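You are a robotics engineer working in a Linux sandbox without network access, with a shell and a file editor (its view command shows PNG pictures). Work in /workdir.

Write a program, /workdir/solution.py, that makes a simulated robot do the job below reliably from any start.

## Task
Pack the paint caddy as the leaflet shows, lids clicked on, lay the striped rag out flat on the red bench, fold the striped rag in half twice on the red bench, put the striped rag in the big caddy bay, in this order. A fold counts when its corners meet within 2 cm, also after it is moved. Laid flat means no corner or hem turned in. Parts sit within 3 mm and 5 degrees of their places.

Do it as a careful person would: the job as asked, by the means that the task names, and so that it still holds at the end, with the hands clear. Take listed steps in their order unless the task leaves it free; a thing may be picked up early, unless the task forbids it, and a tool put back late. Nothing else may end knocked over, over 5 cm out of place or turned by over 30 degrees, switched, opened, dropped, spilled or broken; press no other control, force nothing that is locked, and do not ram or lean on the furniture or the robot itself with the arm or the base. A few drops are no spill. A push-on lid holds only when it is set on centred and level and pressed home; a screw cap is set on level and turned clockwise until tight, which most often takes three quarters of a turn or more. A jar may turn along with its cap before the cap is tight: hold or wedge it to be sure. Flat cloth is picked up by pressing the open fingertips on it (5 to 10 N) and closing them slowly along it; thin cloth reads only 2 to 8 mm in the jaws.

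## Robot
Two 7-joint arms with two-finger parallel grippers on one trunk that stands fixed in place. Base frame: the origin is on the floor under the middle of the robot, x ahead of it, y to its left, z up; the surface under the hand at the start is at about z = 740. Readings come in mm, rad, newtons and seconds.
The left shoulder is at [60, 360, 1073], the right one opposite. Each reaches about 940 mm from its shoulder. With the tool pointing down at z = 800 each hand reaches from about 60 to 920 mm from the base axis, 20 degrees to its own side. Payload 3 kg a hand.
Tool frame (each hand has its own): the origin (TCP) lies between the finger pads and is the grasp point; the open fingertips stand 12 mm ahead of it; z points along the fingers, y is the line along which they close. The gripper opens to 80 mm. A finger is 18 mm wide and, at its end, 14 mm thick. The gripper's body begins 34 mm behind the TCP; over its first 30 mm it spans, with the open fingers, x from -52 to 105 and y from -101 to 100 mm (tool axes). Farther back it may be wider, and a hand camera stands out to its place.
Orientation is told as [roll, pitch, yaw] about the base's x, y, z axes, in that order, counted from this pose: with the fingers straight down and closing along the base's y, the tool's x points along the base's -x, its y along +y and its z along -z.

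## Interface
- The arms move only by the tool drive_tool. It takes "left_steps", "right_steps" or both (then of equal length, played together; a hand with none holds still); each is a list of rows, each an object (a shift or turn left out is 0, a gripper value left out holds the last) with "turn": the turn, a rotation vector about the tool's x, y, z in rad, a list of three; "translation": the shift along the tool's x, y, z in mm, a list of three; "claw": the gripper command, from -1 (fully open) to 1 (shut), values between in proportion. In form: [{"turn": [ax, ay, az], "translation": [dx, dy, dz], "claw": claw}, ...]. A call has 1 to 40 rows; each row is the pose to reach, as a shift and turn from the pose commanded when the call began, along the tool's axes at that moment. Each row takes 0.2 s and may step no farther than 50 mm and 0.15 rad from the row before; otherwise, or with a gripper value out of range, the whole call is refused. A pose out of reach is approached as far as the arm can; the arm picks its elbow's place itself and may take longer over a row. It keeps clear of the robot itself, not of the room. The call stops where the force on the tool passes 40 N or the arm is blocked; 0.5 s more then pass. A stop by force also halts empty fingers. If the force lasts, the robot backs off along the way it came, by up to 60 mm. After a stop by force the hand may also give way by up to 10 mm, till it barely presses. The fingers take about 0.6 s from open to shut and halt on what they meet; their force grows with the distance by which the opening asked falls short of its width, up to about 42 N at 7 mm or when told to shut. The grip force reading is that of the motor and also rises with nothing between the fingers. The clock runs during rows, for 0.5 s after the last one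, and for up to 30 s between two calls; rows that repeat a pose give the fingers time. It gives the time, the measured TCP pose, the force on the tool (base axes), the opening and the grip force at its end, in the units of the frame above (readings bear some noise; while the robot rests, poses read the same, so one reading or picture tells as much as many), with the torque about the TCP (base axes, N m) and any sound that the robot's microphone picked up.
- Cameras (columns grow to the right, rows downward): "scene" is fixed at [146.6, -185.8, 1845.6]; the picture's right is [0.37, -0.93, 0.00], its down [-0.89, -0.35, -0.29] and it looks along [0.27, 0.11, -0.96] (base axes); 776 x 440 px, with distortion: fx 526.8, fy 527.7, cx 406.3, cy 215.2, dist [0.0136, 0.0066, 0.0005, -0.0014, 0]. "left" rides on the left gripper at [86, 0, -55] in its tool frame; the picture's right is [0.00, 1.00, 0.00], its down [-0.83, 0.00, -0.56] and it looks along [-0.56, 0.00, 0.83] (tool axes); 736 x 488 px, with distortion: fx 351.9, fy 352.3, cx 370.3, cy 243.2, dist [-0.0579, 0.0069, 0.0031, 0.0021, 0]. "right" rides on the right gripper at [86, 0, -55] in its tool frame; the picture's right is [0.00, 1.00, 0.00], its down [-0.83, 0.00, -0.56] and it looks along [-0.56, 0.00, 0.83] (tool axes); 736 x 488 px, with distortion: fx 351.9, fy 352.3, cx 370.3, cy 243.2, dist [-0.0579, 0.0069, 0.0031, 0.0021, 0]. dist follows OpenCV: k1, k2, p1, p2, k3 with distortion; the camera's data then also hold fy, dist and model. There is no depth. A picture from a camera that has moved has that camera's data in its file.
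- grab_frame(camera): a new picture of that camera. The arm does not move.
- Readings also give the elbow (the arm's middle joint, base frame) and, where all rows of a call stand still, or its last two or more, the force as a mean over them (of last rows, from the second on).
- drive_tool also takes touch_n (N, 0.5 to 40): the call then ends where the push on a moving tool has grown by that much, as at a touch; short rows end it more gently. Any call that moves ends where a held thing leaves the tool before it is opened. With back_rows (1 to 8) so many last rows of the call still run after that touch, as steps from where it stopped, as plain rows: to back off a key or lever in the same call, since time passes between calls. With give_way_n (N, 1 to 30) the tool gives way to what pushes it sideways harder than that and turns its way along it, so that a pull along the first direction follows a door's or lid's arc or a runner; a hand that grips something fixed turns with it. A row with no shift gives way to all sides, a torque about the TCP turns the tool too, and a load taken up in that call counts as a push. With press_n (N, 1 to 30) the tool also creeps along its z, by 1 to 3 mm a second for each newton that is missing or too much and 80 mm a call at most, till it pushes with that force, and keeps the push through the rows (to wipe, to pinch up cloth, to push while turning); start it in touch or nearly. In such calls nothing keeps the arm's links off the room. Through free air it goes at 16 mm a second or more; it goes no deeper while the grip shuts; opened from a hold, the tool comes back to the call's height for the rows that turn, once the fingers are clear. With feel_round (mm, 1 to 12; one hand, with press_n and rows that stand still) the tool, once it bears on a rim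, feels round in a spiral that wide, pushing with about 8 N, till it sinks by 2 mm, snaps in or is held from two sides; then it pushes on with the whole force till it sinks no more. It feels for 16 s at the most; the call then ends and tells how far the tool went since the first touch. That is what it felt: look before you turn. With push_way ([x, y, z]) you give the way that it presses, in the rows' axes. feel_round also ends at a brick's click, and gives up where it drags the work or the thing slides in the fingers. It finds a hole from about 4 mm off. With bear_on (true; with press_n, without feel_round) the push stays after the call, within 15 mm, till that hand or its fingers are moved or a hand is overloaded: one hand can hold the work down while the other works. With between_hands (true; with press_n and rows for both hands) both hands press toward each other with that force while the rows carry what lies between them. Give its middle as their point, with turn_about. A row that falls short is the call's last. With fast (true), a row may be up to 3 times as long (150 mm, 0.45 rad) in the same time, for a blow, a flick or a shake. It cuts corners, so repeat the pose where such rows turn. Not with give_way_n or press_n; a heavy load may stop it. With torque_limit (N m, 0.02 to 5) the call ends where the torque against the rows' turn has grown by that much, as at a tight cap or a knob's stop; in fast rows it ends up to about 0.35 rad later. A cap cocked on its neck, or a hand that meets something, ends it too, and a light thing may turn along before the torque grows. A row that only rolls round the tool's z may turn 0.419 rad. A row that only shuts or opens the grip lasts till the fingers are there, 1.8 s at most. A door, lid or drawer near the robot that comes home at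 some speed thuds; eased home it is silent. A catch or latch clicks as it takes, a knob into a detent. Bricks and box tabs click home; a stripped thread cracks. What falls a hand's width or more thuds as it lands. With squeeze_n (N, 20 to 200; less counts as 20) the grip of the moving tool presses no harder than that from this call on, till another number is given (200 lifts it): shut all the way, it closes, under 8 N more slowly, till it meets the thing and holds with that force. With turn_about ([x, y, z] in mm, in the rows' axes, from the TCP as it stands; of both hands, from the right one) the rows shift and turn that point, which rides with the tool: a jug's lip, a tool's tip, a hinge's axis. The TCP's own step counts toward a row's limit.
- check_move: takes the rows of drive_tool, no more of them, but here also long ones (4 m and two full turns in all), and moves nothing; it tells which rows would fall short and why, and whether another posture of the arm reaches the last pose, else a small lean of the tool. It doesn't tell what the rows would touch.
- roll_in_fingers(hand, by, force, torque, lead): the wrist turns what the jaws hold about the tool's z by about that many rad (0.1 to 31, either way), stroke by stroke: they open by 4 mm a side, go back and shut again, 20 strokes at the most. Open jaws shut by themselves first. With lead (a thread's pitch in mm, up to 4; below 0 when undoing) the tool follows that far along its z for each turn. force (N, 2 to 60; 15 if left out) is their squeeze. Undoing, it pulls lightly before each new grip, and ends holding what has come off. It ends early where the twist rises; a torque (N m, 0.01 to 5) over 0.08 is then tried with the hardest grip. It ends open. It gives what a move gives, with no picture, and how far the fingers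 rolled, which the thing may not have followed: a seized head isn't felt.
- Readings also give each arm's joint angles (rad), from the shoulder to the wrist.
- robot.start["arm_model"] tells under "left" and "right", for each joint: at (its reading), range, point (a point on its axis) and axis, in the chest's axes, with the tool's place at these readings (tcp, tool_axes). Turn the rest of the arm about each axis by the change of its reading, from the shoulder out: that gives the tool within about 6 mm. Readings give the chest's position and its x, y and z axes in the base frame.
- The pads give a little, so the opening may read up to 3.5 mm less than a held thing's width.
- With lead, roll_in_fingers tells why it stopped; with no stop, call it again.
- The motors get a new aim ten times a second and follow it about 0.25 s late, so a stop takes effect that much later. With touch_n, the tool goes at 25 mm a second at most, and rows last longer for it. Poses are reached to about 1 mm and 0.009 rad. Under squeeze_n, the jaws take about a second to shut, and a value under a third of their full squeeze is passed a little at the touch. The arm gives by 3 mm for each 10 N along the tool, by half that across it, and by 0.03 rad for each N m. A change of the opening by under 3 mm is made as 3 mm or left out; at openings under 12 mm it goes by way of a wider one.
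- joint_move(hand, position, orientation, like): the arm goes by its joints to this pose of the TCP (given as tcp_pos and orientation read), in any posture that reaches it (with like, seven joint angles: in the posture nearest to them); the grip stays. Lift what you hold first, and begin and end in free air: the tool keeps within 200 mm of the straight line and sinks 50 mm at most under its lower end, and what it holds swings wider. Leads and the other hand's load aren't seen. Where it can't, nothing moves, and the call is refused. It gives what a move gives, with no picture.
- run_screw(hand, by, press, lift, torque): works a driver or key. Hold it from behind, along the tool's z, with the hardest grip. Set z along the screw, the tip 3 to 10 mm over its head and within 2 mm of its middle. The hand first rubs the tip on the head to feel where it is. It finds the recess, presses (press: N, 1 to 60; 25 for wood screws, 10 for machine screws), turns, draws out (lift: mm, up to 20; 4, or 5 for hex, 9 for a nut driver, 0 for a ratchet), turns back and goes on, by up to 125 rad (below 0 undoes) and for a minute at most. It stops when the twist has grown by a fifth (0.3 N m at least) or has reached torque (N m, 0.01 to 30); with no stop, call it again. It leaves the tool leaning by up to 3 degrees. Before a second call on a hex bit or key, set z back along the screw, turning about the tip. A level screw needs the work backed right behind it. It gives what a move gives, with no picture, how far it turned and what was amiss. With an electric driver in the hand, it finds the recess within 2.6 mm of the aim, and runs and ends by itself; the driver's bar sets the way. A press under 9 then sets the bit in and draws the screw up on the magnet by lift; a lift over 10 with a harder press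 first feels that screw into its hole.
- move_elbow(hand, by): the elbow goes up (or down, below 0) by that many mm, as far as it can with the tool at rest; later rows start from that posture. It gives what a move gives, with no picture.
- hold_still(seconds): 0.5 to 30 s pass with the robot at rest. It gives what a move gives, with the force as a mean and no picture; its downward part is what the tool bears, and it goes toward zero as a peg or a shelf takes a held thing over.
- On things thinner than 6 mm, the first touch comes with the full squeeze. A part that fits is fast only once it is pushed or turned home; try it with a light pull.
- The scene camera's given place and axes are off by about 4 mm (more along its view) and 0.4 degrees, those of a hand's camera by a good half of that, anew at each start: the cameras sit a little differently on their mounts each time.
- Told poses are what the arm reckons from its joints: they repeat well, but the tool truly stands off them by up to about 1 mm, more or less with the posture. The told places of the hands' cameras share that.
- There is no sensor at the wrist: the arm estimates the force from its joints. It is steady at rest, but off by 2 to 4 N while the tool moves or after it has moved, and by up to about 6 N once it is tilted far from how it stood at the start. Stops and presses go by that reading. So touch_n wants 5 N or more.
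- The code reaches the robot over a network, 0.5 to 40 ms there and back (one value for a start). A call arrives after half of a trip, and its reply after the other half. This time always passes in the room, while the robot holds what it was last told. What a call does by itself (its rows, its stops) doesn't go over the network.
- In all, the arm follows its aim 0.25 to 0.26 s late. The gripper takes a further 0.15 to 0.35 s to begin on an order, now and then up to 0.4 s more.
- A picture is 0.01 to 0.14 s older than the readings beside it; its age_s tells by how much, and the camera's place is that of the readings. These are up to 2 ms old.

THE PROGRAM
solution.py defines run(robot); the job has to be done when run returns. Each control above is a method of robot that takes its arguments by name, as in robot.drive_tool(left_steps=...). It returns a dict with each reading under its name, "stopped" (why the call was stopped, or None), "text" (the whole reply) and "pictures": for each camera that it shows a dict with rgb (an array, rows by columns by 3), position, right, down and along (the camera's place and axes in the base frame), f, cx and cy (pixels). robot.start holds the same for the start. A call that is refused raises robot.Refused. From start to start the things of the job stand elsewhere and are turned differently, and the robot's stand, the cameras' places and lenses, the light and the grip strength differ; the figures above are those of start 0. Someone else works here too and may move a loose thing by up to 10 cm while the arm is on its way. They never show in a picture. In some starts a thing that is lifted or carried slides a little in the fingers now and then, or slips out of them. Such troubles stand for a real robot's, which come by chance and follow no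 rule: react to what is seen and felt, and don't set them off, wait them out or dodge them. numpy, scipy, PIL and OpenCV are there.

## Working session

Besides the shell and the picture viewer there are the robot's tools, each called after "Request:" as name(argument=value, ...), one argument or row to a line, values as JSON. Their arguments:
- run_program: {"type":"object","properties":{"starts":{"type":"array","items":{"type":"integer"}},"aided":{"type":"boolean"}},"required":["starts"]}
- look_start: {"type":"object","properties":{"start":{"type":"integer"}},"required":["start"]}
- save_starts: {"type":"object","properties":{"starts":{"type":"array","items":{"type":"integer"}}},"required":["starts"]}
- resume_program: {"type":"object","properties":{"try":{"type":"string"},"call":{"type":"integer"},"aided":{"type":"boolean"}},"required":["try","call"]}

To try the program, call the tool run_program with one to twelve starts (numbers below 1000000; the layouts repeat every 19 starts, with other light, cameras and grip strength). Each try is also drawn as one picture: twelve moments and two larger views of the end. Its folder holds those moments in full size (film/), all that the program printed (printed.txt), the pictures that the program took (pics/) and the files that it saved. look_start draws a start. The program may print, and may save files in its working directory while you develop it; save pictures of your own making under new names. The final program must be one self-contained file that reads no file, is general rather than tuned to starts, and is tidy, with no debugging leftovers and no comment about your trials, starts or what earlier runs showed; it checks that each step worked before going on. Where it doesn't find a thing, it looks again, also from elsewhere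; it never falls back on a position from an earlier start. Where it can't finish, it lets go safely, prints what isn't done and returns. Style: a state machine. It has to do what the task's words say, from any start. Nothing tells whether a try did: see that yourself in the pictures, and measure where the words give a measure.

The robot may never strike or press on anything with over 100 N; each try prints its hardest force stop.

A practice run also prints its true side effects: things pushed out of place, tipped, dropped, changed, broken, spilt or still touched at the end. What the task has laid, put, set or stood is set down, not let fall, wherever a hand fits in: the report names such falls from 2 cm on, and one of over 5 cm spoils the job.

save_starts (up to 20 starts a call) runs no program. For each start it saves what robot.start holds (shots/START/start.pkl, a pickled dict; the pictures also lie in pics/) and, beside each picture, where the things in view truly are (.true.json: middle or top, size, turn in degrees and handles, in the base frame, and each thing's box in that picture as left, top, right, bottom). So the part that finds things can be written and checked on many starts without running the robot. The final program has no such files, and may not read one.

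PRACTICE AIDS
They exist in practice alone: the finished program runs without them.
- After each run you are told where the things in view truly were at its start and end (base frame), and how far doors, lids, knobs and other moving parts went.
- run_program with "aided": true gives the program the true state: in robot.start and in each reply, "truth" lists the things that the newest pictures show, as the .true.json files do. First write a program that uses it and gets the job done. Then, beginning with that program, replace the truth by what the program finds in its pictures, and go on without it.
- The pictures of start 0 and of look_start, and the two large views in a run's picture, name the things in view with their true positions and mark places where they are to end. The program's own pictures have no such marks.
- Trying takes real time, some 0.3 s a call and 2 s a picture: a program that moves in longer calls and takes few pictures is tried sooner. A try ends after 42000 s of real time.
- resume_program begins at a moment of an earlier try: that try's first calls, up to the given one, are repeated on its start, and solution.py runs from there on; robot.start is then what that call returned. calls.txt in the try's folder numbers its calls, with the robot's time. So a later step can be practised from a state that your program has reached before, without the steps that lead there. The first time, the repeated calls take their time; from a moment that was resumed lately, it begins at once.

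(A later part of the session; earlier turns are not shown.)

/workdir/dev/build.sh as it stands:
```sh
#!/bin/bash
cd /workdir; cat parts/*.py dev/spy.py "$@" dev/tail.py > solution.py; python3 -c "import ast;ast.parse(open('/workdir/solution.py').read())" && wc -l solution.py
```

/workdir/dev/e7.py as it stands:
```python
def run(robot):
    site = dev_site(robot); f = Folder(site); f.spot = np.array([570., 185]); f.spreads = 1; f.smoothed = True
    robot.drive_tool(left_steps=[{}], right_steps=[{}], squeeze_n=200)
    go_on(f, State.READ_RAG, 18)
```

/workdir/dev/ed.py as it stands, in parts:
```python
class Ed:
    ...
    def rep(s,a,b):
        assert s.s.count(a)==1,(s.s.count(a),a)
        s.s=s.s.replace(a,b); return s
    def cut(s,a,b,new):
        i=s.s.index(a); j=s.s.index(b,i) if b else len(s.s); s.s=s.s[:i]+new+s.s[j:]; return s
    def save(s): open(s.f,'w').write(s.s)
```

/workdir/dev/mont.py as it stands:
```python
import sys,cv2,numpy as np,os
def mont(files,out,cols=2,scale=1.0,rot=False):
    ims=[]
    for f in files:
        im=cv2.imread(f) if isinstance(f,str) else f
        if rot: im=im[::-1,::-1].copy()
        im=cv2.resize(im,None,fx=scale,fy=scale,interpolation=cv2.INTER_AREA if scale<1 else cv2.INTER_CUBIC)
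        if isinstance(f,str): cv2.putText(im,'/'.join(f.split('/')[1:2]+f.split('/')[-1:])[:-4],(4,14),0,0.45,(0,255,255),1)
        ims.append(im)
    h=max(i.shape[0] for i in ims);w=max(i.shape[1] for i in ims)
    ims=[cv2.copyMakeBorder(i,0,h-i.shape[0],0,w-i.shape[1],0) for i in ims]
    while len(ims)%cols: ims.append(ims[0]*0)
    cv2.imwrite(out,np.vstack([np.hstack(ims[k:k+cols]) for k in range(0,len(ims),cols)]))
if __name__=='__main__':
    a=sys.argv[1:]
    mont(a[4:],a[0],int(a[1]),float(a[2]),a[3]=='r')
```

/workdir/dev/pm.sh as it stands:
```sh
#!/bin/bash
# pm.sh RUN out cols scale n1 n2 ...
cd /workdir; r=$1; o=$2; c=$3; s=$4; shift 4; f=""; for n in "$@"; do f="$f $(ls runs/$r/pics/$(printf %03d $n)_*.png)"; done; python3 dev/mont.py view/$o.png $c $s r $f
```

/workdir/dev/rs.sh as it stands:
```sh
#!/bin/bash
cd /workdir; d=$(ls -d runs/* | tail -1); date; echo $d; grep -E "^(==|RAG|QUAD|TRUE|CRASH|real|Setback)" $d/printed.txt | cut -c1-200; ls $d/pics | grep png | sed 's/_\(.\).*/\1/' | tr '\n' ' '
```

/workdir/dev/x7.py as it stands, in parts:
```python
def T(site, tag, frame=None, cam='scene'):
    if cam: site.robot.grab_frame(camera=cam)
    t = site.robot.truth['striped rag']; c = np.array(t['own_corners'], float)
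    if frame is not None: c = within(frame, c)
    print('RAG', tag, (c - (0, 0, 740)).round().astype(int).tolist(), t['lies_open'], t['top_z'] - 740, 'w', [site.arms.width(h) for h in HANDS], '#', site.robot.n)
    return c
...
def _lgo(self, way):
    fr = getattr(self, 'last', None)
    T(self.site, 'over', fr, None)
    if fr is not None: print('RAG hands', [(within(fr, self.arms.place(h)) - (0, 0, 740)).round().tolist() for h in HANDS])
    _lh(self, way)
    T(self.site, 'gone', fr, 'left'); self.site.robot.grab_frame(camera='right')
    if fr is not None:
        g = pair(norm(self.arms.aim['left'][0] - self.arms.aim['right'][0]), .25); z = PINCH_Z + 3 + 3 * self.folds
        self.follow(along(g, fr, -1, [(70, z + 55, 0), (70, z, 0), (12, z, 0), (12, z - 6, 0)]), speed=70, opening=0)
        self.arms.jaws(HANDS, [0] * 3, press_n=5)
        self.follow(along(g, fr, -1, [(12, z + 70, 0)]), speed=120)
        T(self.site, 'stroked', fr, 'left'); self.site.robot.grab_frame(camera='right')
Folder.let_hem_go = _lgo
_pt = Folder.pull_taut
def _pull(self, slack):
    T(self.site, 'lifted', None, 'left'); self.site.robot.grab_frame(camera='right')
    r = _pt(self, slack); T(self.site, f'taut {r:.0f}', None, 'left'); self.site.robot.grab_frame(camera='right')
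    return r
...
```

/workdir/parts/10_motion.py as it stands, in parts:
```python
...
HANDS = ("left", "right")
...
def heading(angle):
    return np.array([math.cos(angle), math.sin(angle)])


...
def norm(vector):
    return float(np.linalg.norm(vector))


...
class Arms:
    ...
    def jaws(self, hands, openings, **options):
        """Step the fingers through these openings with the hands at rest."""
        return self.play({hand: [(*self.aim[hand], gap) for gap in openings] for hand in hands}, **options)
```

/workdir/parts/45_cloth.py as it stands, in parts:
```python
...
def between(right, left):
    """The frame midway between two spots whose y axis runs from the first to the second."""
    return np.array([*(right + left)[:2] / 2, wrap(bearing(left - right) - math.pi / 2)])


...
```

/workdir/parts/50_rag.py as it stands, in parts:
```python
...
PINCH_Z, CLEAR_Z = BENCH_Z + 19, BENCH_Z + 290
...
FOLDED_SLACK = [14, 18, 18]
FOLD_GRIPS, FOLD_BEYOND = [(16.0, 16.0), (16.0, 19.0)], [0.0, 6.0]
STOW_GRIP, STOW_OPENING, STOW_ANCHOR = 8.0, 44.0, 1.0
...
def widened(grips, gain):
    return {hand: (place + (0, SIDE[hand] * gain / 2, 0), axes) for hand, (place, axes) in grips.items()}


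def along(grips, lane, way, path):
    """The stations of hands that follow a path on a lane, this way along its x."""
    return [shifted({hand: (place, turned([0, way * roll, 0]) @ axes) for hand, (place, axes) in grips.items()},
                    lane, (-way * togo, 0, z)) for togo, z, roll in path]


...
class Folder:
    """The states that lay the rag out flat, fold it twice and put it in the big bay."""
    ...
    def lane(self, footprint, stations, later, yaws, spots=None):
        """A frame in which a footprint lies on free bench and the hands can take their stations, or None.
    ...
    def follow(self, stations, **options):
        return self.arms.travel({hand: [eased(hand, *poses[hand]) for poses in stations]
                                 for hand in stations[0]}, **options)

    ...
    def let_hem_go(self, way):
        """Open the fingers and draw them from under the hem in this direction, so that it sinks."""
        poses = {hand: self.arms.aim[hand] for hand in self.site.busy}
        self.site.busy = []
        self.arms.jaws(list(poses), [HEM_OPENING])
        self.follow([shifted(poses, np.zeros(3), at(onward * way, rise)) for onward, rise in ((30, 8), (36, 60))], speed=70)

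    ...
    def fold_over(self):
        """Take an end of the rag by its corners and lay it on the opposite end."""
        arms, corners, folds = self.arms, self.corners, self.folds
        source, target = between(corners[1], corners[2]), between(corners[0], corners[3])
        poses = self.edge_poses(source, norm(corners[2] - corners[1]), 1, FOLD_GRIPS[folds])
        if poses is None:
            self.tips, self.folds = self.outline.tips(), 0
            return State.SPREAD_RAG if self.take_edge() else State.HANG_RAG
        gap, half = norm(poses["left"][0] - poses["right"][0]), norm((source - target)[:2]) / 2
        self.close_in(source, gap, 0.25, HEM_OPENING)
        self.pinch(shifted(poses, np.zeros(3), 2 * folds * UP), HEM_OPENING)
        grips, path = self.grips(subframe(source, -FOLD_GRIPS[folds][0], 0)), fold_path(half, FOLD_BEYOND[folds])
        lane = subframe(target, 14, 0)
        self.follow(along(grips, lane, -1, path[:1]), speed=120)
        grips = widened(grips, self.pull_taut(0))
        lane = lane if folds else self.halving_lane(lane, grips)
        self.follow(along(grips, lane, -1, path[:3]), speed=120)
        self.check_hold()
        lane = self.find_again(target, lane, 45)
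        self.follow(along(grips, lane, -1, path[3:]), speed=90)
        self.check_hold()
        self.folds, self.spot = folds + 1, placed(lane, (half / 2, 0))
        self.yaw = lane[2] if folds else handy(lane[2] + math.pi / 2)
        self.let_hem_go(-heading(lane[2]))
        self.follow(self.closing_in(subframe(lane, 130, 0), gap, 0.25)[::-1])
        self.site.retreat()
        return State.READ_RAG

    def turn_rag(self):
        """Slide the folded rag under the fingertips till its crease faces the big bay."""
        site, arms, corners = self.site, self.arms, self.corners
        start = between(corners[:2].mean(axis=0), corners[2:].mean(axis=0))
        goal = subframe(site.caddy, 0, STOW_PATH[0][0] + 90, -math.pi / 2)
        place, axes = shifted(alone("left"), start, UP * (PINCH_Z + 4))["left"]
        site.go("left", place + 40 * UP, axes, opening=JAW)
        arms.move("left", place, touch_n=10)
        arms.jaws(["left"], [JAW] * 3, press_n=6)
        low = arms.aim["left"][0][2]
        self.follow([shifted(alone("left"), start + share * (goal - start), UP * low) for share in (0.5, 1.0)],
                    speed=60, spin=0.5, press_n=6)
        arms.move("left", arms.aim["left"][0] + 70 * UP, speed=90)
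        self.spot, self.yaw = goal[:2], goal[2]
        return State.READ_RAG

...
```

```bash
cd /workdir; dev/rs.sh; ls view | tail -30; cat dev/ed.py dev/lib.py dev/tail.py
```

```text
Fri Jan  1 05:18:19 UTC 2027
runs/029_start43
== READ_RAG 4 # 2
QUAD 0 True [[434.0, 435.0], [295.0, 290.0]] [4.0, 4.0, 3.0, 4.0] 1.005
TRUE 0 [[695, -44, 746], [414, -9, 762], [450, 414, 741], [730, 385, 756]] xy 519 3d 519 0.97 762.0
== FOLD_ONCE 9 # 4
RAG lifted [[692, 50, 168], [442, 73, 170], [451, 396, 1], [730, 369, 16]] 0.76 171.0 w [2.4, 1.8] # 14
RAG taut 7 [[698, 50, 167], [438, 74, 170], [451, 393, 1], [730, 370, 16]] 0.75 171.0 w [2.4, 1.8] # 19
RAG refound [21.0, 13.0, -0.8]
RAG mid [[147, 121, 123], [151, -139, 124], [0, -142, 1], [3, 136, 16]] 0.54 127.0 w [2.4, 1.8] # 25
RAG over [[20, 139, 38], [21, -122, 38], [1, -144, 1], [-11, 139, 16]] 0.5 41.0 w [2.4, 1.8] # 28
RAG hands [[19.0, 135.0, 40.0], [20.0, -135.0, 38.0]]
RAG gone [[-2, 137, 8], [-1, -124, 2], [1, -144, 1], [-11, 146, 12]] 0.5 21.0 w [40.5, 39.9] # 31
RAG stroked [[-8, 149, 6], [-1, -124, 2], [1, -144, 1], [-13, 150, 4]] 0.51 15.0 w [0.0, 0.0] # 36
== READ_RAG 530 # 39
QUAD 1 True [[300.0, 298.0], [218.0, 215.0]] [3.0, 1.0, 6.0, 2.0] 0.995
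TRUE 1 [[745, 221, 746], [473, 246, 742], [453, 246, 741], [746, 226, 744]] xy 294 3d 294 0.51 755.0
== FOLD_TWICE 543 # 41
RAG lifted [[689, 204, 121], [493, 244, 3], [473, 246, 1], [688, 201, 113]] 0.4 121.0 w [3.0, 2.7] # 51
RAG taut 0 [[689, 204, 122], [494, 244, 2], [474, 246, 1], [688, 201, 113]] 0.39 122.0 w [3.0, 2.7] # 56
RAG refound [5.0, -2.0, -1.2]
RAG mid [[82, 93, 90], [19, 110, 2], [-1, 110, 1], [82, 89, 81]] 0.27 90.0 w [3.0, 2.7] # 62
RAG over [[13, 89, 45], [19, 110, 3], [-1, 110, 1], [18, 86, 37]] 0.24 45.0 w [3.0, 2.7] # 65
RAG hands [[17.0, 87.0, 38.0], [17.0, -87.0, 38.0]]
RAG gone [[-22, 90, 7], [19, 111, 4], [-1, 110, 1], [0, 95, 5]] 0.27 30.0 w [39.9, 39.6] # 68
RAG stroked [[-25, 92, 4], [19, 111, 5], [0, 111, 1], [-2, 103, 3]] 0.27 23.0 w [0.0, 0.0] # 73
== READ_RAG 1072 # 76
QUAD 2 True [[155.0, 167.0], [232.0, 211.0]] [4.0, 5.0, 4.0, 14.0] 1.072
TRUE 2 [[448, 231, 744], [494, 245, 745], [475, 247, 741], [472, 239, 743]] xy 48 3d 48 0.27 763.0
== STOW_RAG 1085 # 78
== TURN_RAG 1085 # 78
== READ_RAG 1191 # 83
QUAD 2 True [[155.0, 167.0], [232.0, 212.0]] [4.0, 4.0, 3.0, 14.0] 1.08
TRUE 2 [[652, 170, 744], [675, 129, 745], [673, 148, 741], [665, 149, 744]] xy 47 3d 47 0.27 763.0
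== STOW_RAG 1202 # 85
== CHECK_BAY 1465 # 98
QUAD 2 True [[153.0, 161.0], [220.0, 220.0]] [5.0, 3.0, 2.0, 16.0] 1.041
TRUE 2 [[637, -139, 767], [662, -166, 750], [661, -144, 747], [655, -156, 749]] xy 37 3d 41 0.26 769.0
== DONE 1474 # 100
real 1474
371l 379l 380r 382l 383r 387l 388r 390l 391r 392l 393r 395l 396r 399l 400r 404l 405r 410l 417l 418r 420l 421r 426l 427r 429l 430r 431l 432r 434l 435r 438l 439r 443l 444r 448l 456l 458r 464r 466r 472r a.jpg
a.png
b.png
m.png
sc0.png
sc1.png
sc2.png
sc3.png
sp0.png
sp1.png
class Ed:
    def __init__(s,f): s.f='/workdir/'+f; s.s=open(s.f).read()
    def rep(s,a,b):
        assert s.s.count(a)==1,(s.s.count(a),a)
        s.s=s.s.replace(a,b); return s
    def cut(s,a,b,new):
        i=s.s.index(a); j=s.s.index(b,i) if b else len(s.s); s.s=s.s[:i]+new+s.s[j:]; return s
    def save(s): open(s.f,'w').write(s.s)
import sys,time,collections,functools; sys.path.insert(0,'/workdir/dev')
from rl import *; from mont import mont
for _f in sorted(glob.glob('/workdir/parts/*.py')): exec(compile(open(_f).read(),_f,'exec'))
np.set_printoptions(precision=2,suppress=True,linewidth=200)
PAL=np.array([(0,0,0),(90,90,150),(0,0,255),(120,170,200),(255,255,255),(0,128,255),(0,255,255),(255,80,0),(0,200,0),(90,90,90)],np.uint8)
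@functools.cache
def gains_of(d,c):
    f=sorted(p for p in glob.glob(f'{d}/*_{c}.png') if not os.path.basename(p).startswith('000'))[0]
    return white_balance(cv2.imread(f)[:,:,::-1])
def V(l,m=np.zeros(6)):
    c=l['kw']['camera']; pic=getpic(l)
    v=View(pic,l[c+'_gripper_width'],m[c] if isinstance(m,dict) else m,gains_of(os.path.dirname(l['png']),c)); v.rgb=pic['rgb']; return v
def both(v): return [v.rgb[::-1,::-1,::-1],PAL[v.classes][::-1,::-1]]
class Fake: pass
def fake_site(l):
    r=Fake(); r.start=l; return Workplace(r)

_run = run
def run(robot):
    spy = Spy(robot)
    try: _run(spy)
    except Exception:
        import traceback; print('CRASH', ' | '.join(l.strip()[:110] for l in traceback.format_exc().splitlines() if l.strip(' ~^'))[-700:])
    print('real', round(_tm.time() - spy.t0)); print(' ' * 3000)
```

```bash
cd /workdir; cat parts/40_pack.py
```

```text
# ---------------------------------------------------------------- packing the caddy

PARTS = [(kind, paint) for kind in SIZES for paint in PAINTS] + [("brush", None)]
GRIP_POINT = {"pot": np.array([0, 0, 16.0]), "lid": np.array([0, 0, 6.5]), "brush": np.array([-22, 0, 7.5])}
GRIP_WIDTH = {"pot": 52.0, "lid": 58.0, "brush": 16.0}
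OPEN_WIDTH = {"pot": JAW, "lid": JAW, "brush": 44.0}
LEANS = (0.0, 0.1, -0.1, 0.2, -0.2, 0.3, -0.3, 0.4, -0.4, 0.5)
SPIRAL = [(0, 0), (0, 0), (1.8, 0), (-1.8, 0), (0, 1.8), (0, -1.8), (3.5, 0), (-3.5, 0)]


def title(name):
    return " ".join(word for word in name[::-1] if word)


def tool_for(load, middle, yaw, axis=UP):
    """The tool's pose that brings a held thing's middle to a place, and its axis to a direction."""
    axes = attitude(yaw)
    now = axes @ load.axes[:, 2]
    axes = turned(unit(np.cross(now, axis)) * math.acos(np.clip(now @ axis, -1, 1))) @ axes
    return middle - axes @ load.middle, axes


def on_its_side(kind, paint, middle, yaw):
    return Thing(kind, paint, middle, turned(UP * yaw) @ turned([0, math.pi / 2, 0]))


class Packer:
    """The states that put pots, lids and brush into the caddy, in the leaflet's order."""

    def __init__(self, site):
        self.site, self.arms = site, site.arms
        self.name = self.hand = self.load = None
        self.surveys = 0
        self.doubtful = set()
        self.tried = []

    # -- finding things

    def spot(self, views, name, middle, reach):
        """A thing that stands as it should, near this place in some pictures."""
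        kind, paint = name
        if kind == "brush":
            z = self.site.ground(middle) if reach < 200 else BENCH_Z
            pose, score = find_pattern(views, BRUSH_PATTERN, z + 14, middle, reach)
            return Thing(kind, paint, at(pose, z + 8), turned(UP * pose[2])) if score > 0.45 else None
        best, top, z = None, 0.5 if kind == "pot" else 0.62, BENCH_Z + 0.7 * SIZES[kind][1]
        for view, xy in [(view, xy) for view in views for xy in paint_spots(view, paint, z, middle, reach)]:
            if not self.site.on_bench(xy, -10) or best and norm(best.middle[:2] - xy) < 25:
                continue
            fits, ground = {}, self.site.ground(xy)
            for shape, (_, height) in SIZES.items():
                guess = view.onto(view.project(at(xy, z)), ground + 0.7 * height)[0]
                guess = Thing(shape, paint, at(guess, ground + height / 2))
                whole = [v for v in views if v is view or (v.classes_at(guess.outline()) != HIDDEN).mean() > 0.9]
                likeness = Likeness(whole, guess, 66, 2.0)
                thing, score = likeness.fit(guess, shifts(8, *LEVEL), 4)
                fits[shape] = score / len(whole), likeness.quality(thing), thing
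            score, quality, thing = fits[kind]
            if score >= max(fit[0] for fit in fits.values()) and quality > top:
                best, top = thing, quality
        return best

    def hide_packed(self, view):
        for name in self.site.packed:
            view.hide(self.site.goal(name).outline())
        for x, _ in HOLES.values():
            view.hide(placed(self.site.caddy, [at(xy, CADDY_TOP) for xy in patch(x - 25, x + 25, -48, -26, 2, 2)]))
        return view

    def survey(self):
        site = self.site
        views = site.overview(self.surveys) + site.overview(self.surveys + 1)
        self.surveys += 2
        if not site.find_furniture(views):
            raise Setback("the bench, the caddy or the leaflet is not to be seen")
        wanted = [name for name in PARTS if name not in site.packed]
        site.things = {name: thing for name in wanted if (thing := self.spot(views, name, site.bench, 700))}
        self.doubtful |= set(wanted) - set(site.things)
        site.map_bench(views)
        if "right" not in site.mounts:
            site.calibrate_camera("right")
        return State.CHOOSE

    def choose(self):
        site = self.site
        left = [name for name in PARTS if name not in site.packed]
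        if not left:
            return State.CHECK_CADDY
        step = [name for name in left if name[0] == left[0][0]]

        def order(name):
            if name in self.doubtful:
                return -1.0
            if 0.0 not in self.leans_at_goal(name):
                return 0.0
            return norm(site.things[name].middle - SHOULDER["right"])

        self.name = min(step, key=order)
        return State.SEARCH if self.name in self.doubtful else State.PICK

    def search(self):
        """Find a thing that was dropped or lost from sight, however it lies."""
        site, (kind, paint) = self.site, self.name
        views = [self.hide_packed(view) for view in site.overview(self.surveys)]
        self.surveys += 1
        others = [thing for name, thing in site.things.items() if name != self.name and name not in self.doubtful]
        seeds = []
        for view in views:
            for thing in others:
                view.hide(thing.outline())
            if kind == "brush":
                pose, score = find_pattern([view], BRUSH_PATTERN, BENCH_Z + 28, site.bench, 700)
                seeds.append((score, pose[:2]))
                continue
            for xy in paint_spots(view, paint, BENCH_Z + 28, site.bench, 700):
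                disc = Grid(xy, 32, 2.0).level(BENCH_Z + 28)
                if site.on_bench(xy, -5):
                    seeds.append((np.mean(view.classes_at(disc) == PAINTS[paint]), xy))
        for _, xy in sorted(seeds, key=lambda seed: -seed[0])[:2]:
            hand = min(HANDS, key=lambda h: abs(stretch(h, at(xy, BENCH_Z)) - 380))
            outward = bearing(xy - SHOULDER[hand][:2])
            views = [self.hide_packed(site.look_at(hand, at(xy, BENCH_Z + 28), 290, attitude(outward, pitch, roll)))
                     for pitch, roll in ((0.75, 0.5), (0.75, -0.5), (0.05, 0.0))]
            for view in views:
                for thing in others:
                    view.hide(thing.outline())
            thing = self.brush_as_it_lies(views, xy) if kind == "brush" else self.round_as_it_lies(views, xy)
            if thing:
                site.things[self.name] = thing
                self.doubtful.discard(self.name)
                goal = site.goal(self.name)
                if kind == "brush" and self.in_slot(thing):
                    return State.TRIM_BRUSH
                if kind == "pot" and norm(thing.middle - goal.middle) < 4 and thing.tilt < 0.1:
                    return self.packed()
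                return State.PICK
        raise Setback(f"the {title(self.name)} is not to be seen")

    def round_as_it_lies(self, views, xy):
        kind, paint = self.name
        (radius, height), ground = SIZES[kind], self.site.ground(xy)
        standing = Thing(kind, paint, at(xy, ground + height / 2))
        guesses = [standing] + [on_its_side(kind, paint, at(xy, ground + radius), k * math.pi / 4) for k in range(8)]
        if kind == "pot":
            guesses.append(standing.moved(np.zeros(3), [math.pi, 0, 0]))
        likeness = Likeness(views, standing, 85, 2.5)
        thing, _ = max((likeness.fit(guess, shifts(12, *np.eye(3)) + turns(0.3, *np.eye(3)), 3) for guess in guesses),
                       key=lambda fit: fit[1])
        likeness = Likeness(views, thing, 56, 1.2)
        thing, _ = likeness.fit(thing, shifts(3, *np.eye(3)) + turns(0.08, *np.eye(3)), 3)
        if likeness.quality(thing) < 0.55:
            return None
        axis = thing.axes[:, 2] * (-1 if kind == "lid" and thing.axes[2, 2] < 0 else 1)
        tilt = math.acos(np.clip(axis[2], -1, 1))
        resting = round(tilt / (math.pi / 2)) * math.pi / 2
        tilt = resting if abs(tilt - resting) < 0.15 else tilt
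        return Thing(kind, paint, thing.middle, turned(UP * bearing(axis)) @ turned([0, tilt, 0]))

    @staticmethod
    def brush_as_it_lies(views, xy):
        def score(change):
            trial = thing.moved(change[:3], change[3:])
            return sum(weight * table[view.classes_at(trial.middle + np.column_stack(
                [points, np.full(len(points), 6.0)]) @ trial.axes.T)].mean()
                       for view in views for points, table, weight in BRUSH_PATTERN)

        (pose, _), z = max(((find_pattern(views, BRUSH_PATTERN, z + 6, xy, 60), z)
                            for z in BENCH_Z + np.arange(8, 90, 12)), key=lambda found: found[0][1])
        thing = Thing("brush", None, at(pose, z), turned(UP * pose[2]))
        change, top = climb(score, np.zeros(6), shifts(6, *np.eye(3)) + turns(0.12, UP, thing.axes[:, 1]), 4)
        whole = len(views) * sum(weight for _, _, weight in BRUSH_PATTERN)
        return thing.moved(change[:3], change[3:]) if top > 0.45 * whole else None

    def in_slot(self, brush):
        goal = self.site.goal(brush.name)
        off = (brush.middle - goal.middle) @ goal.axes
        return abs(off[1]) < 9 and abs(off[2]) < 6 and brush.axes[:, 0] @ goal.axes[:, 0] > 0.985

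    # -- planning grips

    def leans_at_goal(self, name):
        """The leans of the right hand with which it can put a thing in its place."""
        goal = self.site.goal(name)
        place = goal.middle + goal.axes @ GRIP_POINT[name[0]]
        leans = [lean for lean in LEANS if all(
            in_reach("right", place + UP * rise, attitude(self.site.caddy[2], lean)) for rise in (0, 40, 90))]
        return [lean for lean in leans if abs(lean - leans[0]) < 0.11]

    def best_grip(self, hand, thing, leans, spare=0.0):
        """The clearest pose in which a hand can take a thing, leaning by one of these angles."""
        points = self.site.obstacles(thing.name)
        points = np.vstack([points[np.linalg.norm((points - thing.middle)[:, :2], axis=1) < 260], np.zeros(3)])
        opening, best, top = OPEN_WIDTH[thing.kind], None, -np.inf
        spins = (0.0,) if thing.kind == "brush" else np.arange(32) * math.pi / 16
        for lean in leans:
            for spin in spins:
                axes = thing.axes @ attitude(spin, lean)
                place = thing.middle + thing.axes @ (GRIP_POINT[thing.kind] * (abs(lean) < 1))
                rise = self.site.ground(thing.middle) + 2 - lowest_of_hand(place, axes, opening)
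                if thing.middle[2] > self.site.ground(thing.middle) and rise > 0:
                    place = place + UP * rise
                if axes[2, 2] > -0.45 or rise > 9 and thing.middle[2] > self.site.ground(thing.middle):
                    continue
                if not (in_reach(hand, place, axes, spare) and in_reach(hand, place + 90 * UP, axes)):
                    continue
                room = clearance(place, axes, opening, points)
                merit = min(room, 12) - 30 * abs(lean) - 3 * abs(angles(hand, place, axes)[0][0])
                merit -= 8 * sum(h == hand and norm(p - place) < 25 and norm(turn_between(a, axes)) < 0.4
                                 for h, p, a in self.tried)
                if merit > top and (room > 0 or thing.tilt < 0.7 or abs(lean) > 1):
                    best, top = (place, axes), merit
        return best

    def plan(self, thing):
        """Which hand takes a thing and how, and whether it can go straight to its place from there."""
        failures = sum(hand == "right" and norm(place - thing.middle) < 45 for hand, place, _ in self.tried)
        nearer = sorted(HANDS, key=lambda hand: stretch(hand, thing.middle))
        if thing.tilt < 0.7 and thing.middle[1] < 260 and (failures < 2 or nearer[0] == "right"):
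            grip = self.best_grip("right", thing, self.leans_at_goal(thing.name), 15)
            if grip:
                return "right", grip, True
        reverse = Thing(thing.kind, thing.paint, thing.middle - 44 * thing.axes[:, 0], thing.axes @ turned(UP * math.pi))
        ways = [(thing, LEANS), (thing, (-0.55, -0.65)), (thing, (-1.57, -1.3, -1.1, -2.1, -2.5, -2.6))]
        for shape, leans in [(thing, LEANS), (reverse, LEANS)] if thing.kind == "brush" else ways:
            for hand in nearer:
                grip = self.best_grip(hand, shape, leans)
                if grip and (grip[1][2, 2] < -0.9 or self.arms.allows(hand, self.site.way(hand, *grip))):
                    return hand, grip, False
        raise Setback(f"the {title(thing.name)} is out of reach")

    # -- taking and carrying

    def pick(self):
        site, arms, name = self.site, self.arms, self.name
        kind = name[0]
        for _ in range(5):
            thing = site.things[name]
            hand, (place, axes), direct = self.plan(thing)
            rise = thing.outline()[:, 2].max() + 16 + TIP - place[2] + (45 if kind == "brush" else 0)
            self.tried.append((hand, place, axes))
            site.go(hand, place + UP * rise, axes, opening=OPEN_WIDTH[kind])
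            seen = self.see_again(hand, thing)
            if seen is None:
                self.tried.pop()
                self.look_around(hand, thing)
                continue
            site.things[name] = seen
            turn = seen.axes @ thing.axes.T
            place, axes = seen.middle + turn @ (place - thing.middle), turn @ axes
            arms.move(hand, at(place, seen.outline()[:, 2].max() + 4 + TIP), axes)
            if arms.move(hand, place, touch_n=9) and arms.place(hand)[2] > place[2] + 4:
                raise Setback(f"the fingers met something on their way to the {title(name)}")
            if not self.between_fingers(hand, seen):
                self.look_around(hand, seen)
                continue
            arms.jaws([hand], [GRIP_WIDTH[kind] + 4, max(GRIP_WIDTH[kind] - 10, 0)])
            self.hand, self.load = hand, seen.held(*arms.pose(hand))
            self.load.middle[1] -= (self.load.middle + self.load.axes @ GRIP_POINT[kind])[1]
            self.check_grip()
            self.tried.pop()
            del site.things[name]
            return {"pot": State.SEAT_POT, "lid": State.FIT_LID, "brush": State.LAY_BRUSH}[kind] if direct else State.SET_DOWN
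        raise Setback(f"the {title(name)} was not where it had been seen")

    def see_again(self, hand, thing):
        """The thing as a close picture shows it, if it still lies about where it did."""
        view = self.site.look(hand)
        if thing.kind == "brush":
            z, yaw = thing.middle[2], bearing(thing.axes[:, 0])
            pose, score = match_pattern([view], BRUSH_PATTERN, z + 6, thing.middle, 12,
                                        yaw + np.radians(np.arange(-5, 5.1, 0.5)), 1.0)
            if thing.tilt > 0.06:
                return thing if score > 0.2 else None
            pose, _, agreement = fit_edges(view, pose, BRUSH_EDGES + [0, 0, z, 0, 0])
            seen = Thing("brush", None, at(pose, z), turned(UP * pose[2]))
            return seen if score > 0.45 and agreement > 0.6 and norm(seen.middle - thing.middle) < 11 else None
        likeness = Likeness([view], thing, 62, 1.6)
        seen, _ = likeness.fit(thing, shifts(4, *LEVEL), 2)
        seen, agreement = seen.snapped(view, shifts(1, *LEVEL))
< truncated lines 282-285 >
...lf, hand, thing):
        view = self.site.look(hand)
        if thing.kind == "brush":
            handle = thing.middle + np.outer(np.linspace(-70, -10, 12), thing.axes[:, 0]) + 5 * UP
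            ferrule = view.classes_at(thing.middle + np.outer([29, 32, 35], thing.axes[:, 0]) + 7 * UP)
            return (view.classes_at(handle) == RED).mean() > 0.4 or (ferrule == WHITE).any() or fit_edges(
                view, np.array([*thing.middle[:2], bearing(thing.axes[:, 0])]),
                BRUSH_EDGES + [0, 0, thing.middle[2], 0, 0])[1][1] > 10
        seen, agreement = thing.snapped(view, shifts(1, *LEVEL))
        return agreement > 0.3 and norm(seen.middle - thing.middle) < 4.5

    def look_around(self, hand, thing):
        """Rise and look for a thing that is no longer where it was."""
        outward = bearing(thing.middle - SHOULDER[hand])
        view = self.site.look_at(hand, thing.middle + at(40 * heading(outward), 0), 370, attitude(outward, 0.2))
        seen = self.spot([self.hide_packed(view)], thing.name, thing.middle, 150)
        if seen is None:
            raise Setback(f"the {title(thing.name)} is no longer where it was")
        self.site.things[thing.name] = seen

    def holding(self):
        return self.load is not None and -5 < self.arms.width(self.hand) - GRIP_WIDTH[self.load.kind] < 5

    def check_grip(self):
        if not self.holding():
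            raise Setback(f"the {title(self.name)} is not in the fingers")

    def see_load(self, view):
        """Note from a picture how a pot or lid sits in the fingers; it may have slid."""
        self.check_grip()
        place, axes = self.arms.pose(self.hand)
        thing = self.load.carried(place, axes)
        if thing.kind == "brush":
            return thing
        freedoms = shifts(1, *axes.T) + turns(0.02, axes[:, 1])
        seen, agreement = thing.snapped(view, freedoms)
        if agreement < 0.7:
            steps = shifts(4, axes[:, 0], axes[:, 2], view.axes[2]) + turns(0.1, axes[:, 1])
            rough, _ = Likeness([view], thing, 62, 1.5).fit(thing, steps, 3)
            guesses = [rough] + [thing.moved(*np.split(sign * 1.5 * step, 2)) for step in steps for sign in (-1, 1)]
            seen, agreement = max([(seen, agreement)] + [guess.snapped(view, freedoms) for guess in guesses],
                                  key=lambda fit: fit[1])
        level, level_agreement = thing.snapped(view, shifts(1, *LEVEL))
        if level_agreement > agreement - 0.08:
            seen, agreement = level, level_agreement
        if agreement > 0.45:
            self.load = seen.held(place, axes)
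        return self.load.carried(place, axes)

    def release(self, rise):
        place = self.arms.aim[self.hand][0]
        self.arms.jaws([self.hand], [min(self.arms.width(self.hand) + (8 if self.name[0] == "brush" else 20), JAW)])
        self.load = None
        self.arms.move(self.hand, place + UP * rise)

    def resting_poses(self):
        """Free places on the bench, the best first, where the held thing can be put for its next grip."""
        site, hand, load = self.site, self.hand, self.load
        grid, kind = site.grid, load.kind
        free = site.bare.copy()
        if hand == "left":
            seen = site.look("right").classes_at(grid.level(BENCH_Z))
            in_sight = ndimage.distance_transform_edt(ndimage.binary_closing(np.isin(seen, BARE))) * grid.cell
        else:
            in_sight = np.zeros(free.shape)
        for thing in site.things.values():
            free[tuple(np.round((thing.outline()[:, :2] - grid.origin) / grid.cell).astype(int).T)] = False
        room = ndimage.distance_transform_edt(free & (site.beside_caddy(grid.xy) > 6)) * grid.cell
        spans = {h: stretch(h, grid.level(BENCH_Z + 20)) for h in HANDS}
        merit = np.minimum(room, 140 if kind == "brush" else 77) + 0.4 * np.minimum(in_sight, 40) - 0.05 * abs(spans["right"] - 450)
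        for _, place, _ in self.tried:
            merit -= 30 * (np.linalg.norm(grid.xy - place[:2], axis=2) < 50)
        merit[(room < 42) | (spans[hand] > WRIST_FAR + 30) | (site.beside_leaflet(grid.xy) < 110)] = -np.inf
        upright = load.axes[2, 2] < -0.7
        while merit.max() > -np.inf:
            xy = grid.xy[np.unravel_index(merit.argmax(), merit.shape)]
            merit[np.linalg.norm(grid.xy - xy, axis=2) < 25] = -np.inf
            for yaw in (0.0, -0.6, 0.6, -1.2, 1.2, -1.8, 1.8, -2.4, 2.4, 3.1):
                if upright:
                    height = BRUSH_THICK if kind == "brush" else SIZES[kind][1]
                    place, axes = tool_for(load, at(xy, BENCH_Z + height / 2), yaw)
                else:
                    axis = unit(at(attitude(yaw) @ load.axes[:, 2], 0))
                    place, axes = tool_for(load, at(xy, BENCH_Z + SIZES[kind][0]), yaw, axis)
                thing = load.carried(place, axes)
                if not (in_reach(hand, place, axes, 10) and in_reach(hand, place + 90 * UP, axes)
                        and grid.read(room, thing.outline()).min() > 10
                        and clearance(place, axes, OPEN_WIDTH[kind], site.obstacles()) > 6):
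                    continue
                if upright:
                    if xy[1] < 250 and self.best_grip("right", thing, self.leans_at_goal(thing.name), 25):
                        yield place, axes
                    if kind != "brush":
                        break
                elif any(stretch(h, thing.middle) < 520 and thing.axes[:2, 2] @ unit(xy - SHOULDER[h][:2]) > 0.85
                         and self.best_grip(h, thing, (-0.55,), 25) for h in HANDS):
                    yield place, axes

    def set_down(self):
        """Put the held thing on the bench, where it can be gripped as its place in the caddy needs."""
        site, arms, hand = self.site, self.arms, self.hand
        for place, axes in self.resting_poses():
            self.tried.append((hand, place, axes))
            aim = self.load.carried(place, axes)
            site.go(hand, place + 22 * UP, axes, self.load)
            self.see_load(site.look(hand))
            place, axes = tool_for(self.load, aim.middle, bearing(axes[:, 1]) - math.pi / 2, aim.axes[:, 2])
            if norm(turn_between(axes, arms.aim[hand][1])) > 0.03:
                arms.move(hand, place + 15 * UP, axes)
            touched = arms.move(hand, at(arms.aim[hand][0], place[2] - 12), speed=15, touch_n=6)
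            if touched and arms.place(hand)[2] < place[2] + min(5 * len(self.tried), 14):
                self.tried.pop()
                site.things[self.name] = aim
                self.release(aim.outline()[:, 2].max() + 15 + TIP - arms.place(hand)[2])
                return State.PICK
            raise Setback(f"the {title(self.name)} did not come to rest on the bench")
        raise Setback(f"there is no room to set the {title(self.name)} down")

    # -- putting things in their places

    def bring_over(self, rise, offset=(0, 0)):
        """Hold the thing this high over its place, as a close picture shows both; gives the pose that seats it."""
        site, arms = self.site, self.arms

        def seat():
            goal = site.goal(self.name)
            skew = bearing(FINGERS_DOWN @ self.load.axes[:, 0]) if self.name[0] == "brush" else 0.0
            return tool_for(self.load, goal.middle + goal.axes @ at(offset, 0), site.caddy[2] - skew)

        unmoved = False
        for _ in range(4):
            place, axes = seat()
            if norm((place - arms.aim["right"][0])[:2]) > 8:
                site.go("right", place + UP * rise, axes, self.load)
            else:
                arms.travel({"right": [(at(arms.aim["right"][0], place[2] + rise), axes), (place + UP * rise, axes)]})
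            view = site.look("right")
            if site.confirm_caddy(view, self.see_load(view)) or unmoved:
                return seat()
            unmoved = self.find_caddy_again() < 2.5
        raise Setback("the caddy is not where it had been seen")

    def find_caddy_again(self):
        """Rise over the big bay to see the whole caddy; tells how far it has moved."""
        site, before = self.site, self.site.caddy
        place = at(placed(before, (-20, 70)), BENCH_Z + 330)
        place[0] = np.clip(place[0] + 40, 450, 640)
        self.arms.travel({"right": self.arms.route("right", place, self.arms.aim["right"][1], BENCH_Z + 170)})
        view = site.look("right")
        if self.load:
            view.hide(self.load.carried(*self.arms.pose("right")).outline())
        for name in site.packed:
            view.hide(site.goal(name).outline())
        pose, score = find_pattern([view], CADDY_PATTERN, CADDY_TOP, before, 160)
        if score < 0.3:
            raise Setback("the caddy is not to be seen")
        pose = fit_edges(view, pose, CADDY_EDGES)[0]
        moved = norm((pose - before) * (1, 1, 150))
        if moved > 2.5:
            site.caddy = pose
        return moved

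    def lower(self, place, axes, start, touch):
        """Line up over a pose and go down till something is felt; tells how far above the pose that was."""
        arms = self.arms
        for height in (start + 2, start):
            here, aim = arms.place("right"), arms.aim["right"][0]
            if height > start or norm((place - here)[:2]) > 0.7:
                arms.move("right", at(aim + place - here, place[2] + height), axes)
        arms.move("right", at(arms.aim["right"][0], place[2] - 8), touch_n=touch)
        self.check_grip()
        return arms.place("right")[2] - place[2]

    def seat_pot(self):
        for attempt, offset in enumerate(SPIRAL):
            if attempt == 2:
                self.find_caddy_again()
            place, axes = self.bring_over(44, offset)
            if self.lower(place, axes, 35, 8) < 6:
                self.release(60)
                if not self.is_in_place(self.site.look("right"), self.name):
                    self.doubtful.add(self.name)
                    raise Setback(f"the {title(self.name)} does not show in its hole")
                return self.packed()
        raise Setback(f"the {title(self.name)} does not go into its hole")

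    def fit_lid(self):
        arms = self.arms
        arms.heard = ""
        for attempt, offset in enumerate(SPIRAL):
            if attempt == 2:
                self.find_caddy_again()
            place, axes = self.bring_over(24, offset)
            above = self.lower(place, axes, 16, 6)
            if above < -6:
                raise Setback(f"there is no pot under the {title(self.name)}")
            for force in (16, 30) if above < 6.5 else ():
                if not self.clicked():
                    arms.jaws(["right"], [None] * 3, press_n=force)
            if self.clicked():
                state = self.packed()
                self.release(40)
                return state
        raise Setback(f"the {title(self.name)} does not click on")

    def clicked(self):
        return "snap" in self.arms.heard or "click" in self.arms.heard

    def lay_brush(self):
        """The fingers are wider than the slot, so they let go with their tips at its rim."""
        place, axes = self.bring_over(38)
        rim = CADDY_TOP + 0.5 - lowest_of_hand(place, axes, GRIP_WIDTH["brush"])
        self.lower(place + UP * (rim + 8), axes, 2, 6)
        self.release(50)
        return State.TRIM_BRUSH

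    def trim_brush(self):
        """Measure how the brush lies in its slot, and slide it to its place under a fingertip."""
        site, arms = self.site, self.arms
        site.things.pop(self.name, None)
        self.doubtful.add(self.name)
        for _ in range(6):
            goal = site.goal(self.name)
            view = site.look_at("right", goal.middle + goal.axes @ (25, 15, 0), 270, attitude(site.caddy[2], 0.5))
            if not site.confirm_caddy(view):
                self.find_caddy_again()
                continue
            pose, score = match_pattern([view], BRUSH_PATTERN, goal.middle[2] + 6, goal.middle, 36,
                                        site.caddy[2] + np.radians(np.arange(-8, 8.1, 0.5)), 1.0)
            pose, _, agreement = fit_edges(view, pose, BRUSH_EDGES + [0, 0, goal.middle[2], 0, 0])
            off, skew = within(site.caddy, pose[:2]) - SLOT_MIDDLE, wrap(pose[2] - site.caddy[2])
            if score < 0.6 or agreement < 0.4 or abs(off[1]) > 9:
                raise Setback("the brush does not lie in its slot")
            if norm(off) < 1.9 and abs(skew) < math.radians(2.5):
                return self.packed()
            lengthwise = abs(off[0]) > max(abs(off[1]), 40 * abs(skew))
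            spot = 42.0 if lengthwise or abs(off[1] + 42 * skew) > 0.6 * abs(off[1] - 68 * skew) else -68.0
            shift = goal.axes @ ((-off[0], 0, 0) if lengthwise else (0, -off[1] - spot * skew, 0))
            axes = attitude(site.caddy[2], self.leans_at_goal(("lid", "green" if spot < 0 else "yellow"))[0])
            place = at(placed(pose, (spot, 0)), CADDY_TOP) - TIP * axes[:, 2]
            site.go("right", place + 14 * UP, axes, opening=0)
            arms.move("right", place - 8 * UP, touch_n=5)
            arms.move("right", arms.aim["right"][0] + shift + 0.4 * unit(shift), speed=10, press_n=5)
            arms.move("right", arms.aim["right"][0] + 50 * UP)
        raise Setback("the brush does not come to its place")

    def is_in_place(self, view, name):
        goal = self.site.goal(name)
        seen, agreement = goal.snapped(view, shifts(1, *LEVEL), CADDY_TOP + 2)
        return agreement > 0.35 and norm(seen.middle - goal.middle) < 3.5

    def packed(self):
        self.site.packed.add(self.name)
        self.site.things.pop(self.name, None)
        self.doubtful.discard(self.name)
        self.tried.clear()
        return State.CHOOSE

    def check_caddy(self):
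        site = self.site
        view = site.look_at("right", at(placed(site.caddy, (30, -60)), CADDY_TOP), 340, attitude(site.caddy[2], 0.45))
        if not site.confirm_caddy(view):
            raise Setback("the caddy has moved")
        amiss = {("lid", paint) for paint in PAINTS if not self.is_in_place(view, ("lid", paint))}
        if amiss:
            raise Setback("not seen in place: " + ", ".join(map(title, amiss)))
        return State.READ_RAG

    def recover(self):
        """After a setback: put down what is still held, else rise clear and look at everything anew."""
        if self.holding():
            self.arms.move(self.hand, self.arms.aim[self.hand][0] + 25 * UP)
            return State.SET_DOWN
        if self.load is not None:
            self.doubtful.add(self.name)
            self.load = None
        self.site.retreat()
        return State.SURVEY

    def let_go(self):
        """Lower what is still held till it rests on something, and open the fingers."""
        if self.holding():
            self.arms.move(self.hand, at(self.arms.aim[self.hand][0], BENCH_Z), touch_n=6)
            self.release(70)
```

```bash
cd /workdir; dev/pm.sh 029_start43 a 3 0.8 380 383 388 391 396 400 405 410 371
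```

```text
(no output)
```

View /workdir/view/a.png

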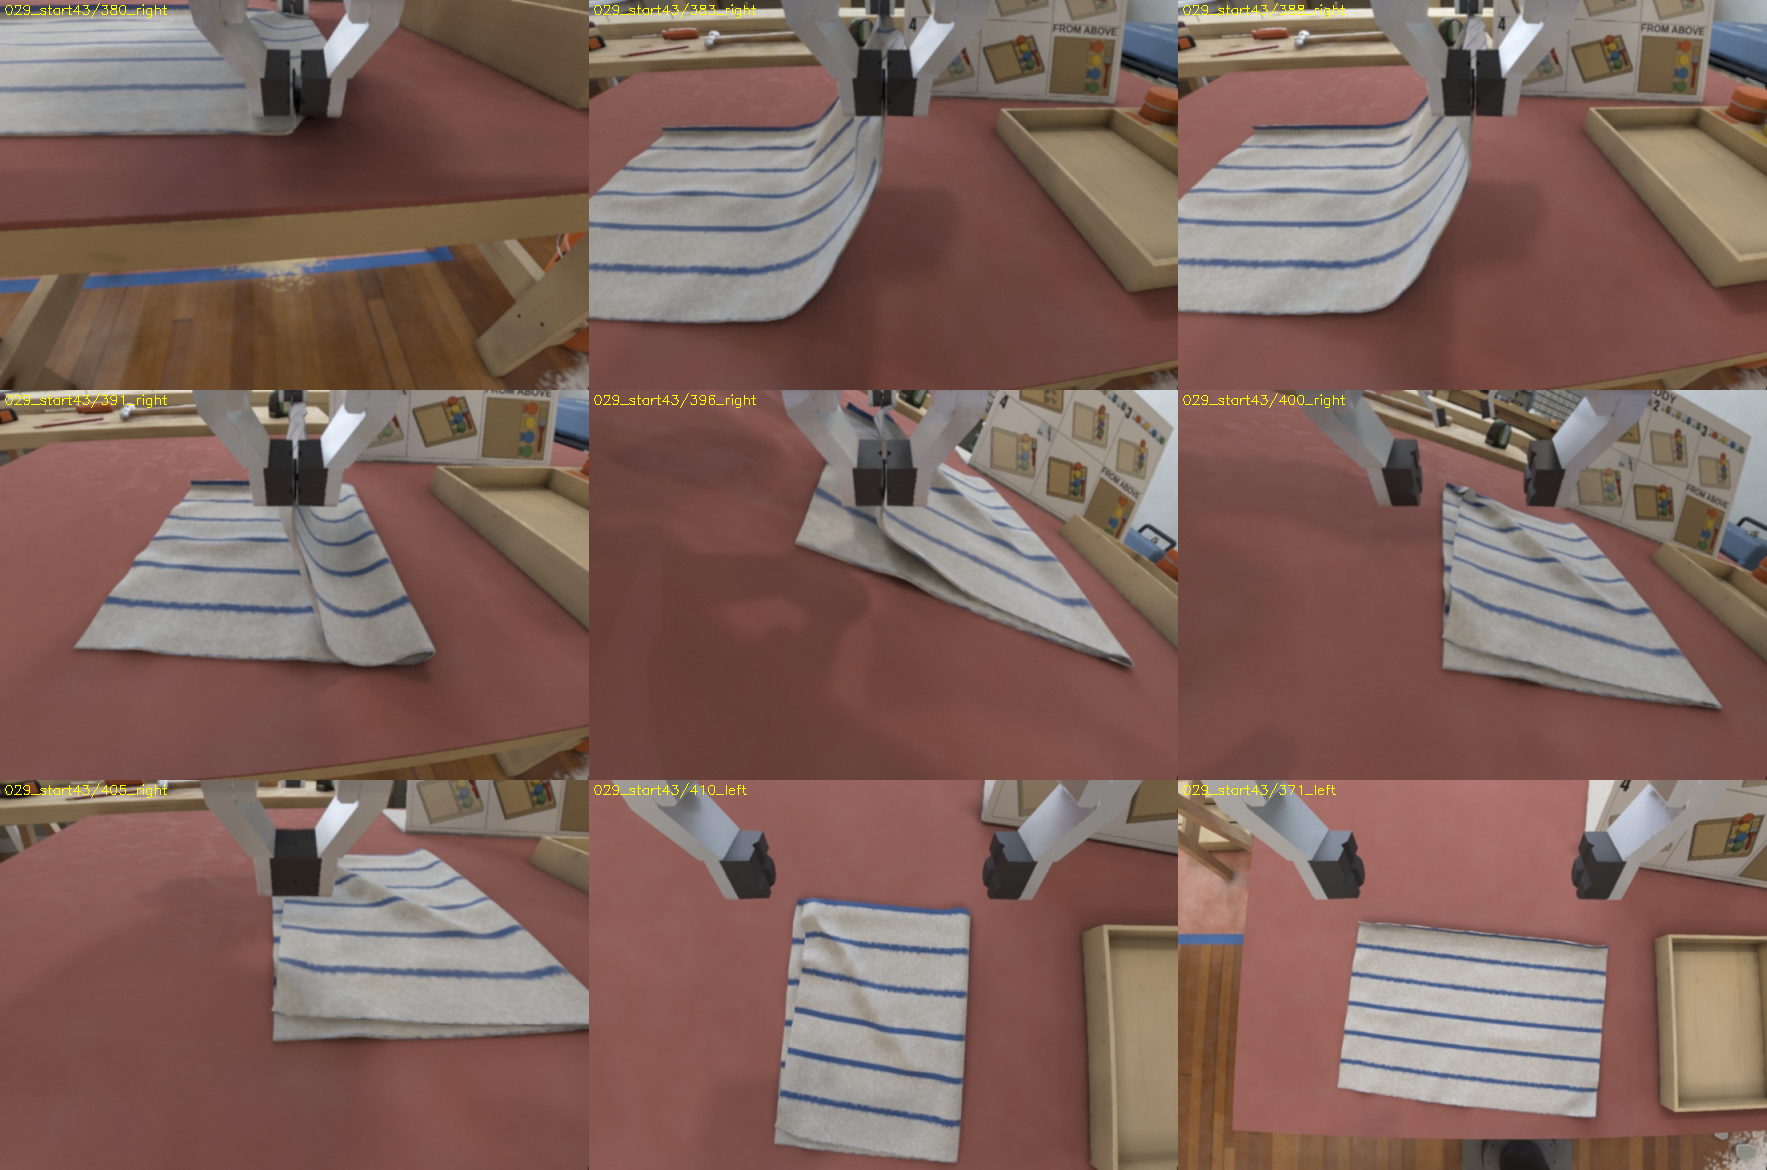

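```bash
cd /workdir
python3 - <<'E'
import sys; sys.path.insert(0,'dev')
from ed import Ed
e=Ed('parts/50_rag.py')
e.rep("[(16.0, 16.0), (16.0, 19.0)], [0.0, 6.0]","[(16.0, 38.0), (16.0, 38.0)], [0.0, 6.0]")
e.rep('''        self.let_hem_go(-heading(lane[2]))
        self.follow(self.closing_in''','''        self.let_hem_go(-heading(lane[2]))
        self.stroke_hem(lane, grips, PINCH_Z + 3 + 3 * self.folds)
        self.follow(self.closing_in''')
e.rep('''    def turn_rag(self):''','''    def stroke_hem(self, lane, inner, height):
        """Stroke outward over both corners of a hem that has just been laid down, and press them flat."""
        outer = widened(inner, 44)
        self.follow(along(inner, lane, -1, [(70, height + 55, 0), (70, height, 0)])
                    + along(outer, lane, -1, [(12, height, 0), (12, height - 6, 0)]), speed=70, opening=0)
        self.arms.jaws(HANDS, [0] * 3, press_n=5)
        self.follow(along(outer, lane, -1, [(12, height + 70, 0)]), speed=120)

    def turn_rag(self):''')
e.save()
e=Ed('dev/x7.py')
e.cut("    if fr is not None:\n        g = pair","Folder.let_hem_go = _lgo","")
e.rep("Folder.let_hem_go = _lgo","""Folder.let_hem_go = _lgo
_sh = Folder.stroke_hem
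def _stroke(self, *a):
    _sh(self, *a); T(self.site, 'stroked', self.last, 'left'); self.site.robot.grab_frame(camera='right')
Folder.stroke_hem = _stroke""")
e.rep("    T(self.site, 'lifted', None, 'left'); self.site.robot.grab_frame(camera='right')\n","    fr = between(self.arms.aim['right'][0], self.arms.aim['left'][0]); T(self.site, f\"lifted {norm(self.arms.aim['right'][0] - self.arms.aim['left'][0]) / 2:.0f}\", fr, 'left')\n")
e.rep("f'taut {r:.0f}', None,","f'taut {r:.0f}', fr,")
e.save()
E
dev/build.sh dev/e6.py dev/site.py.txt dev/x7.py dev/e7.py
```

```text
2449 solution.py
```

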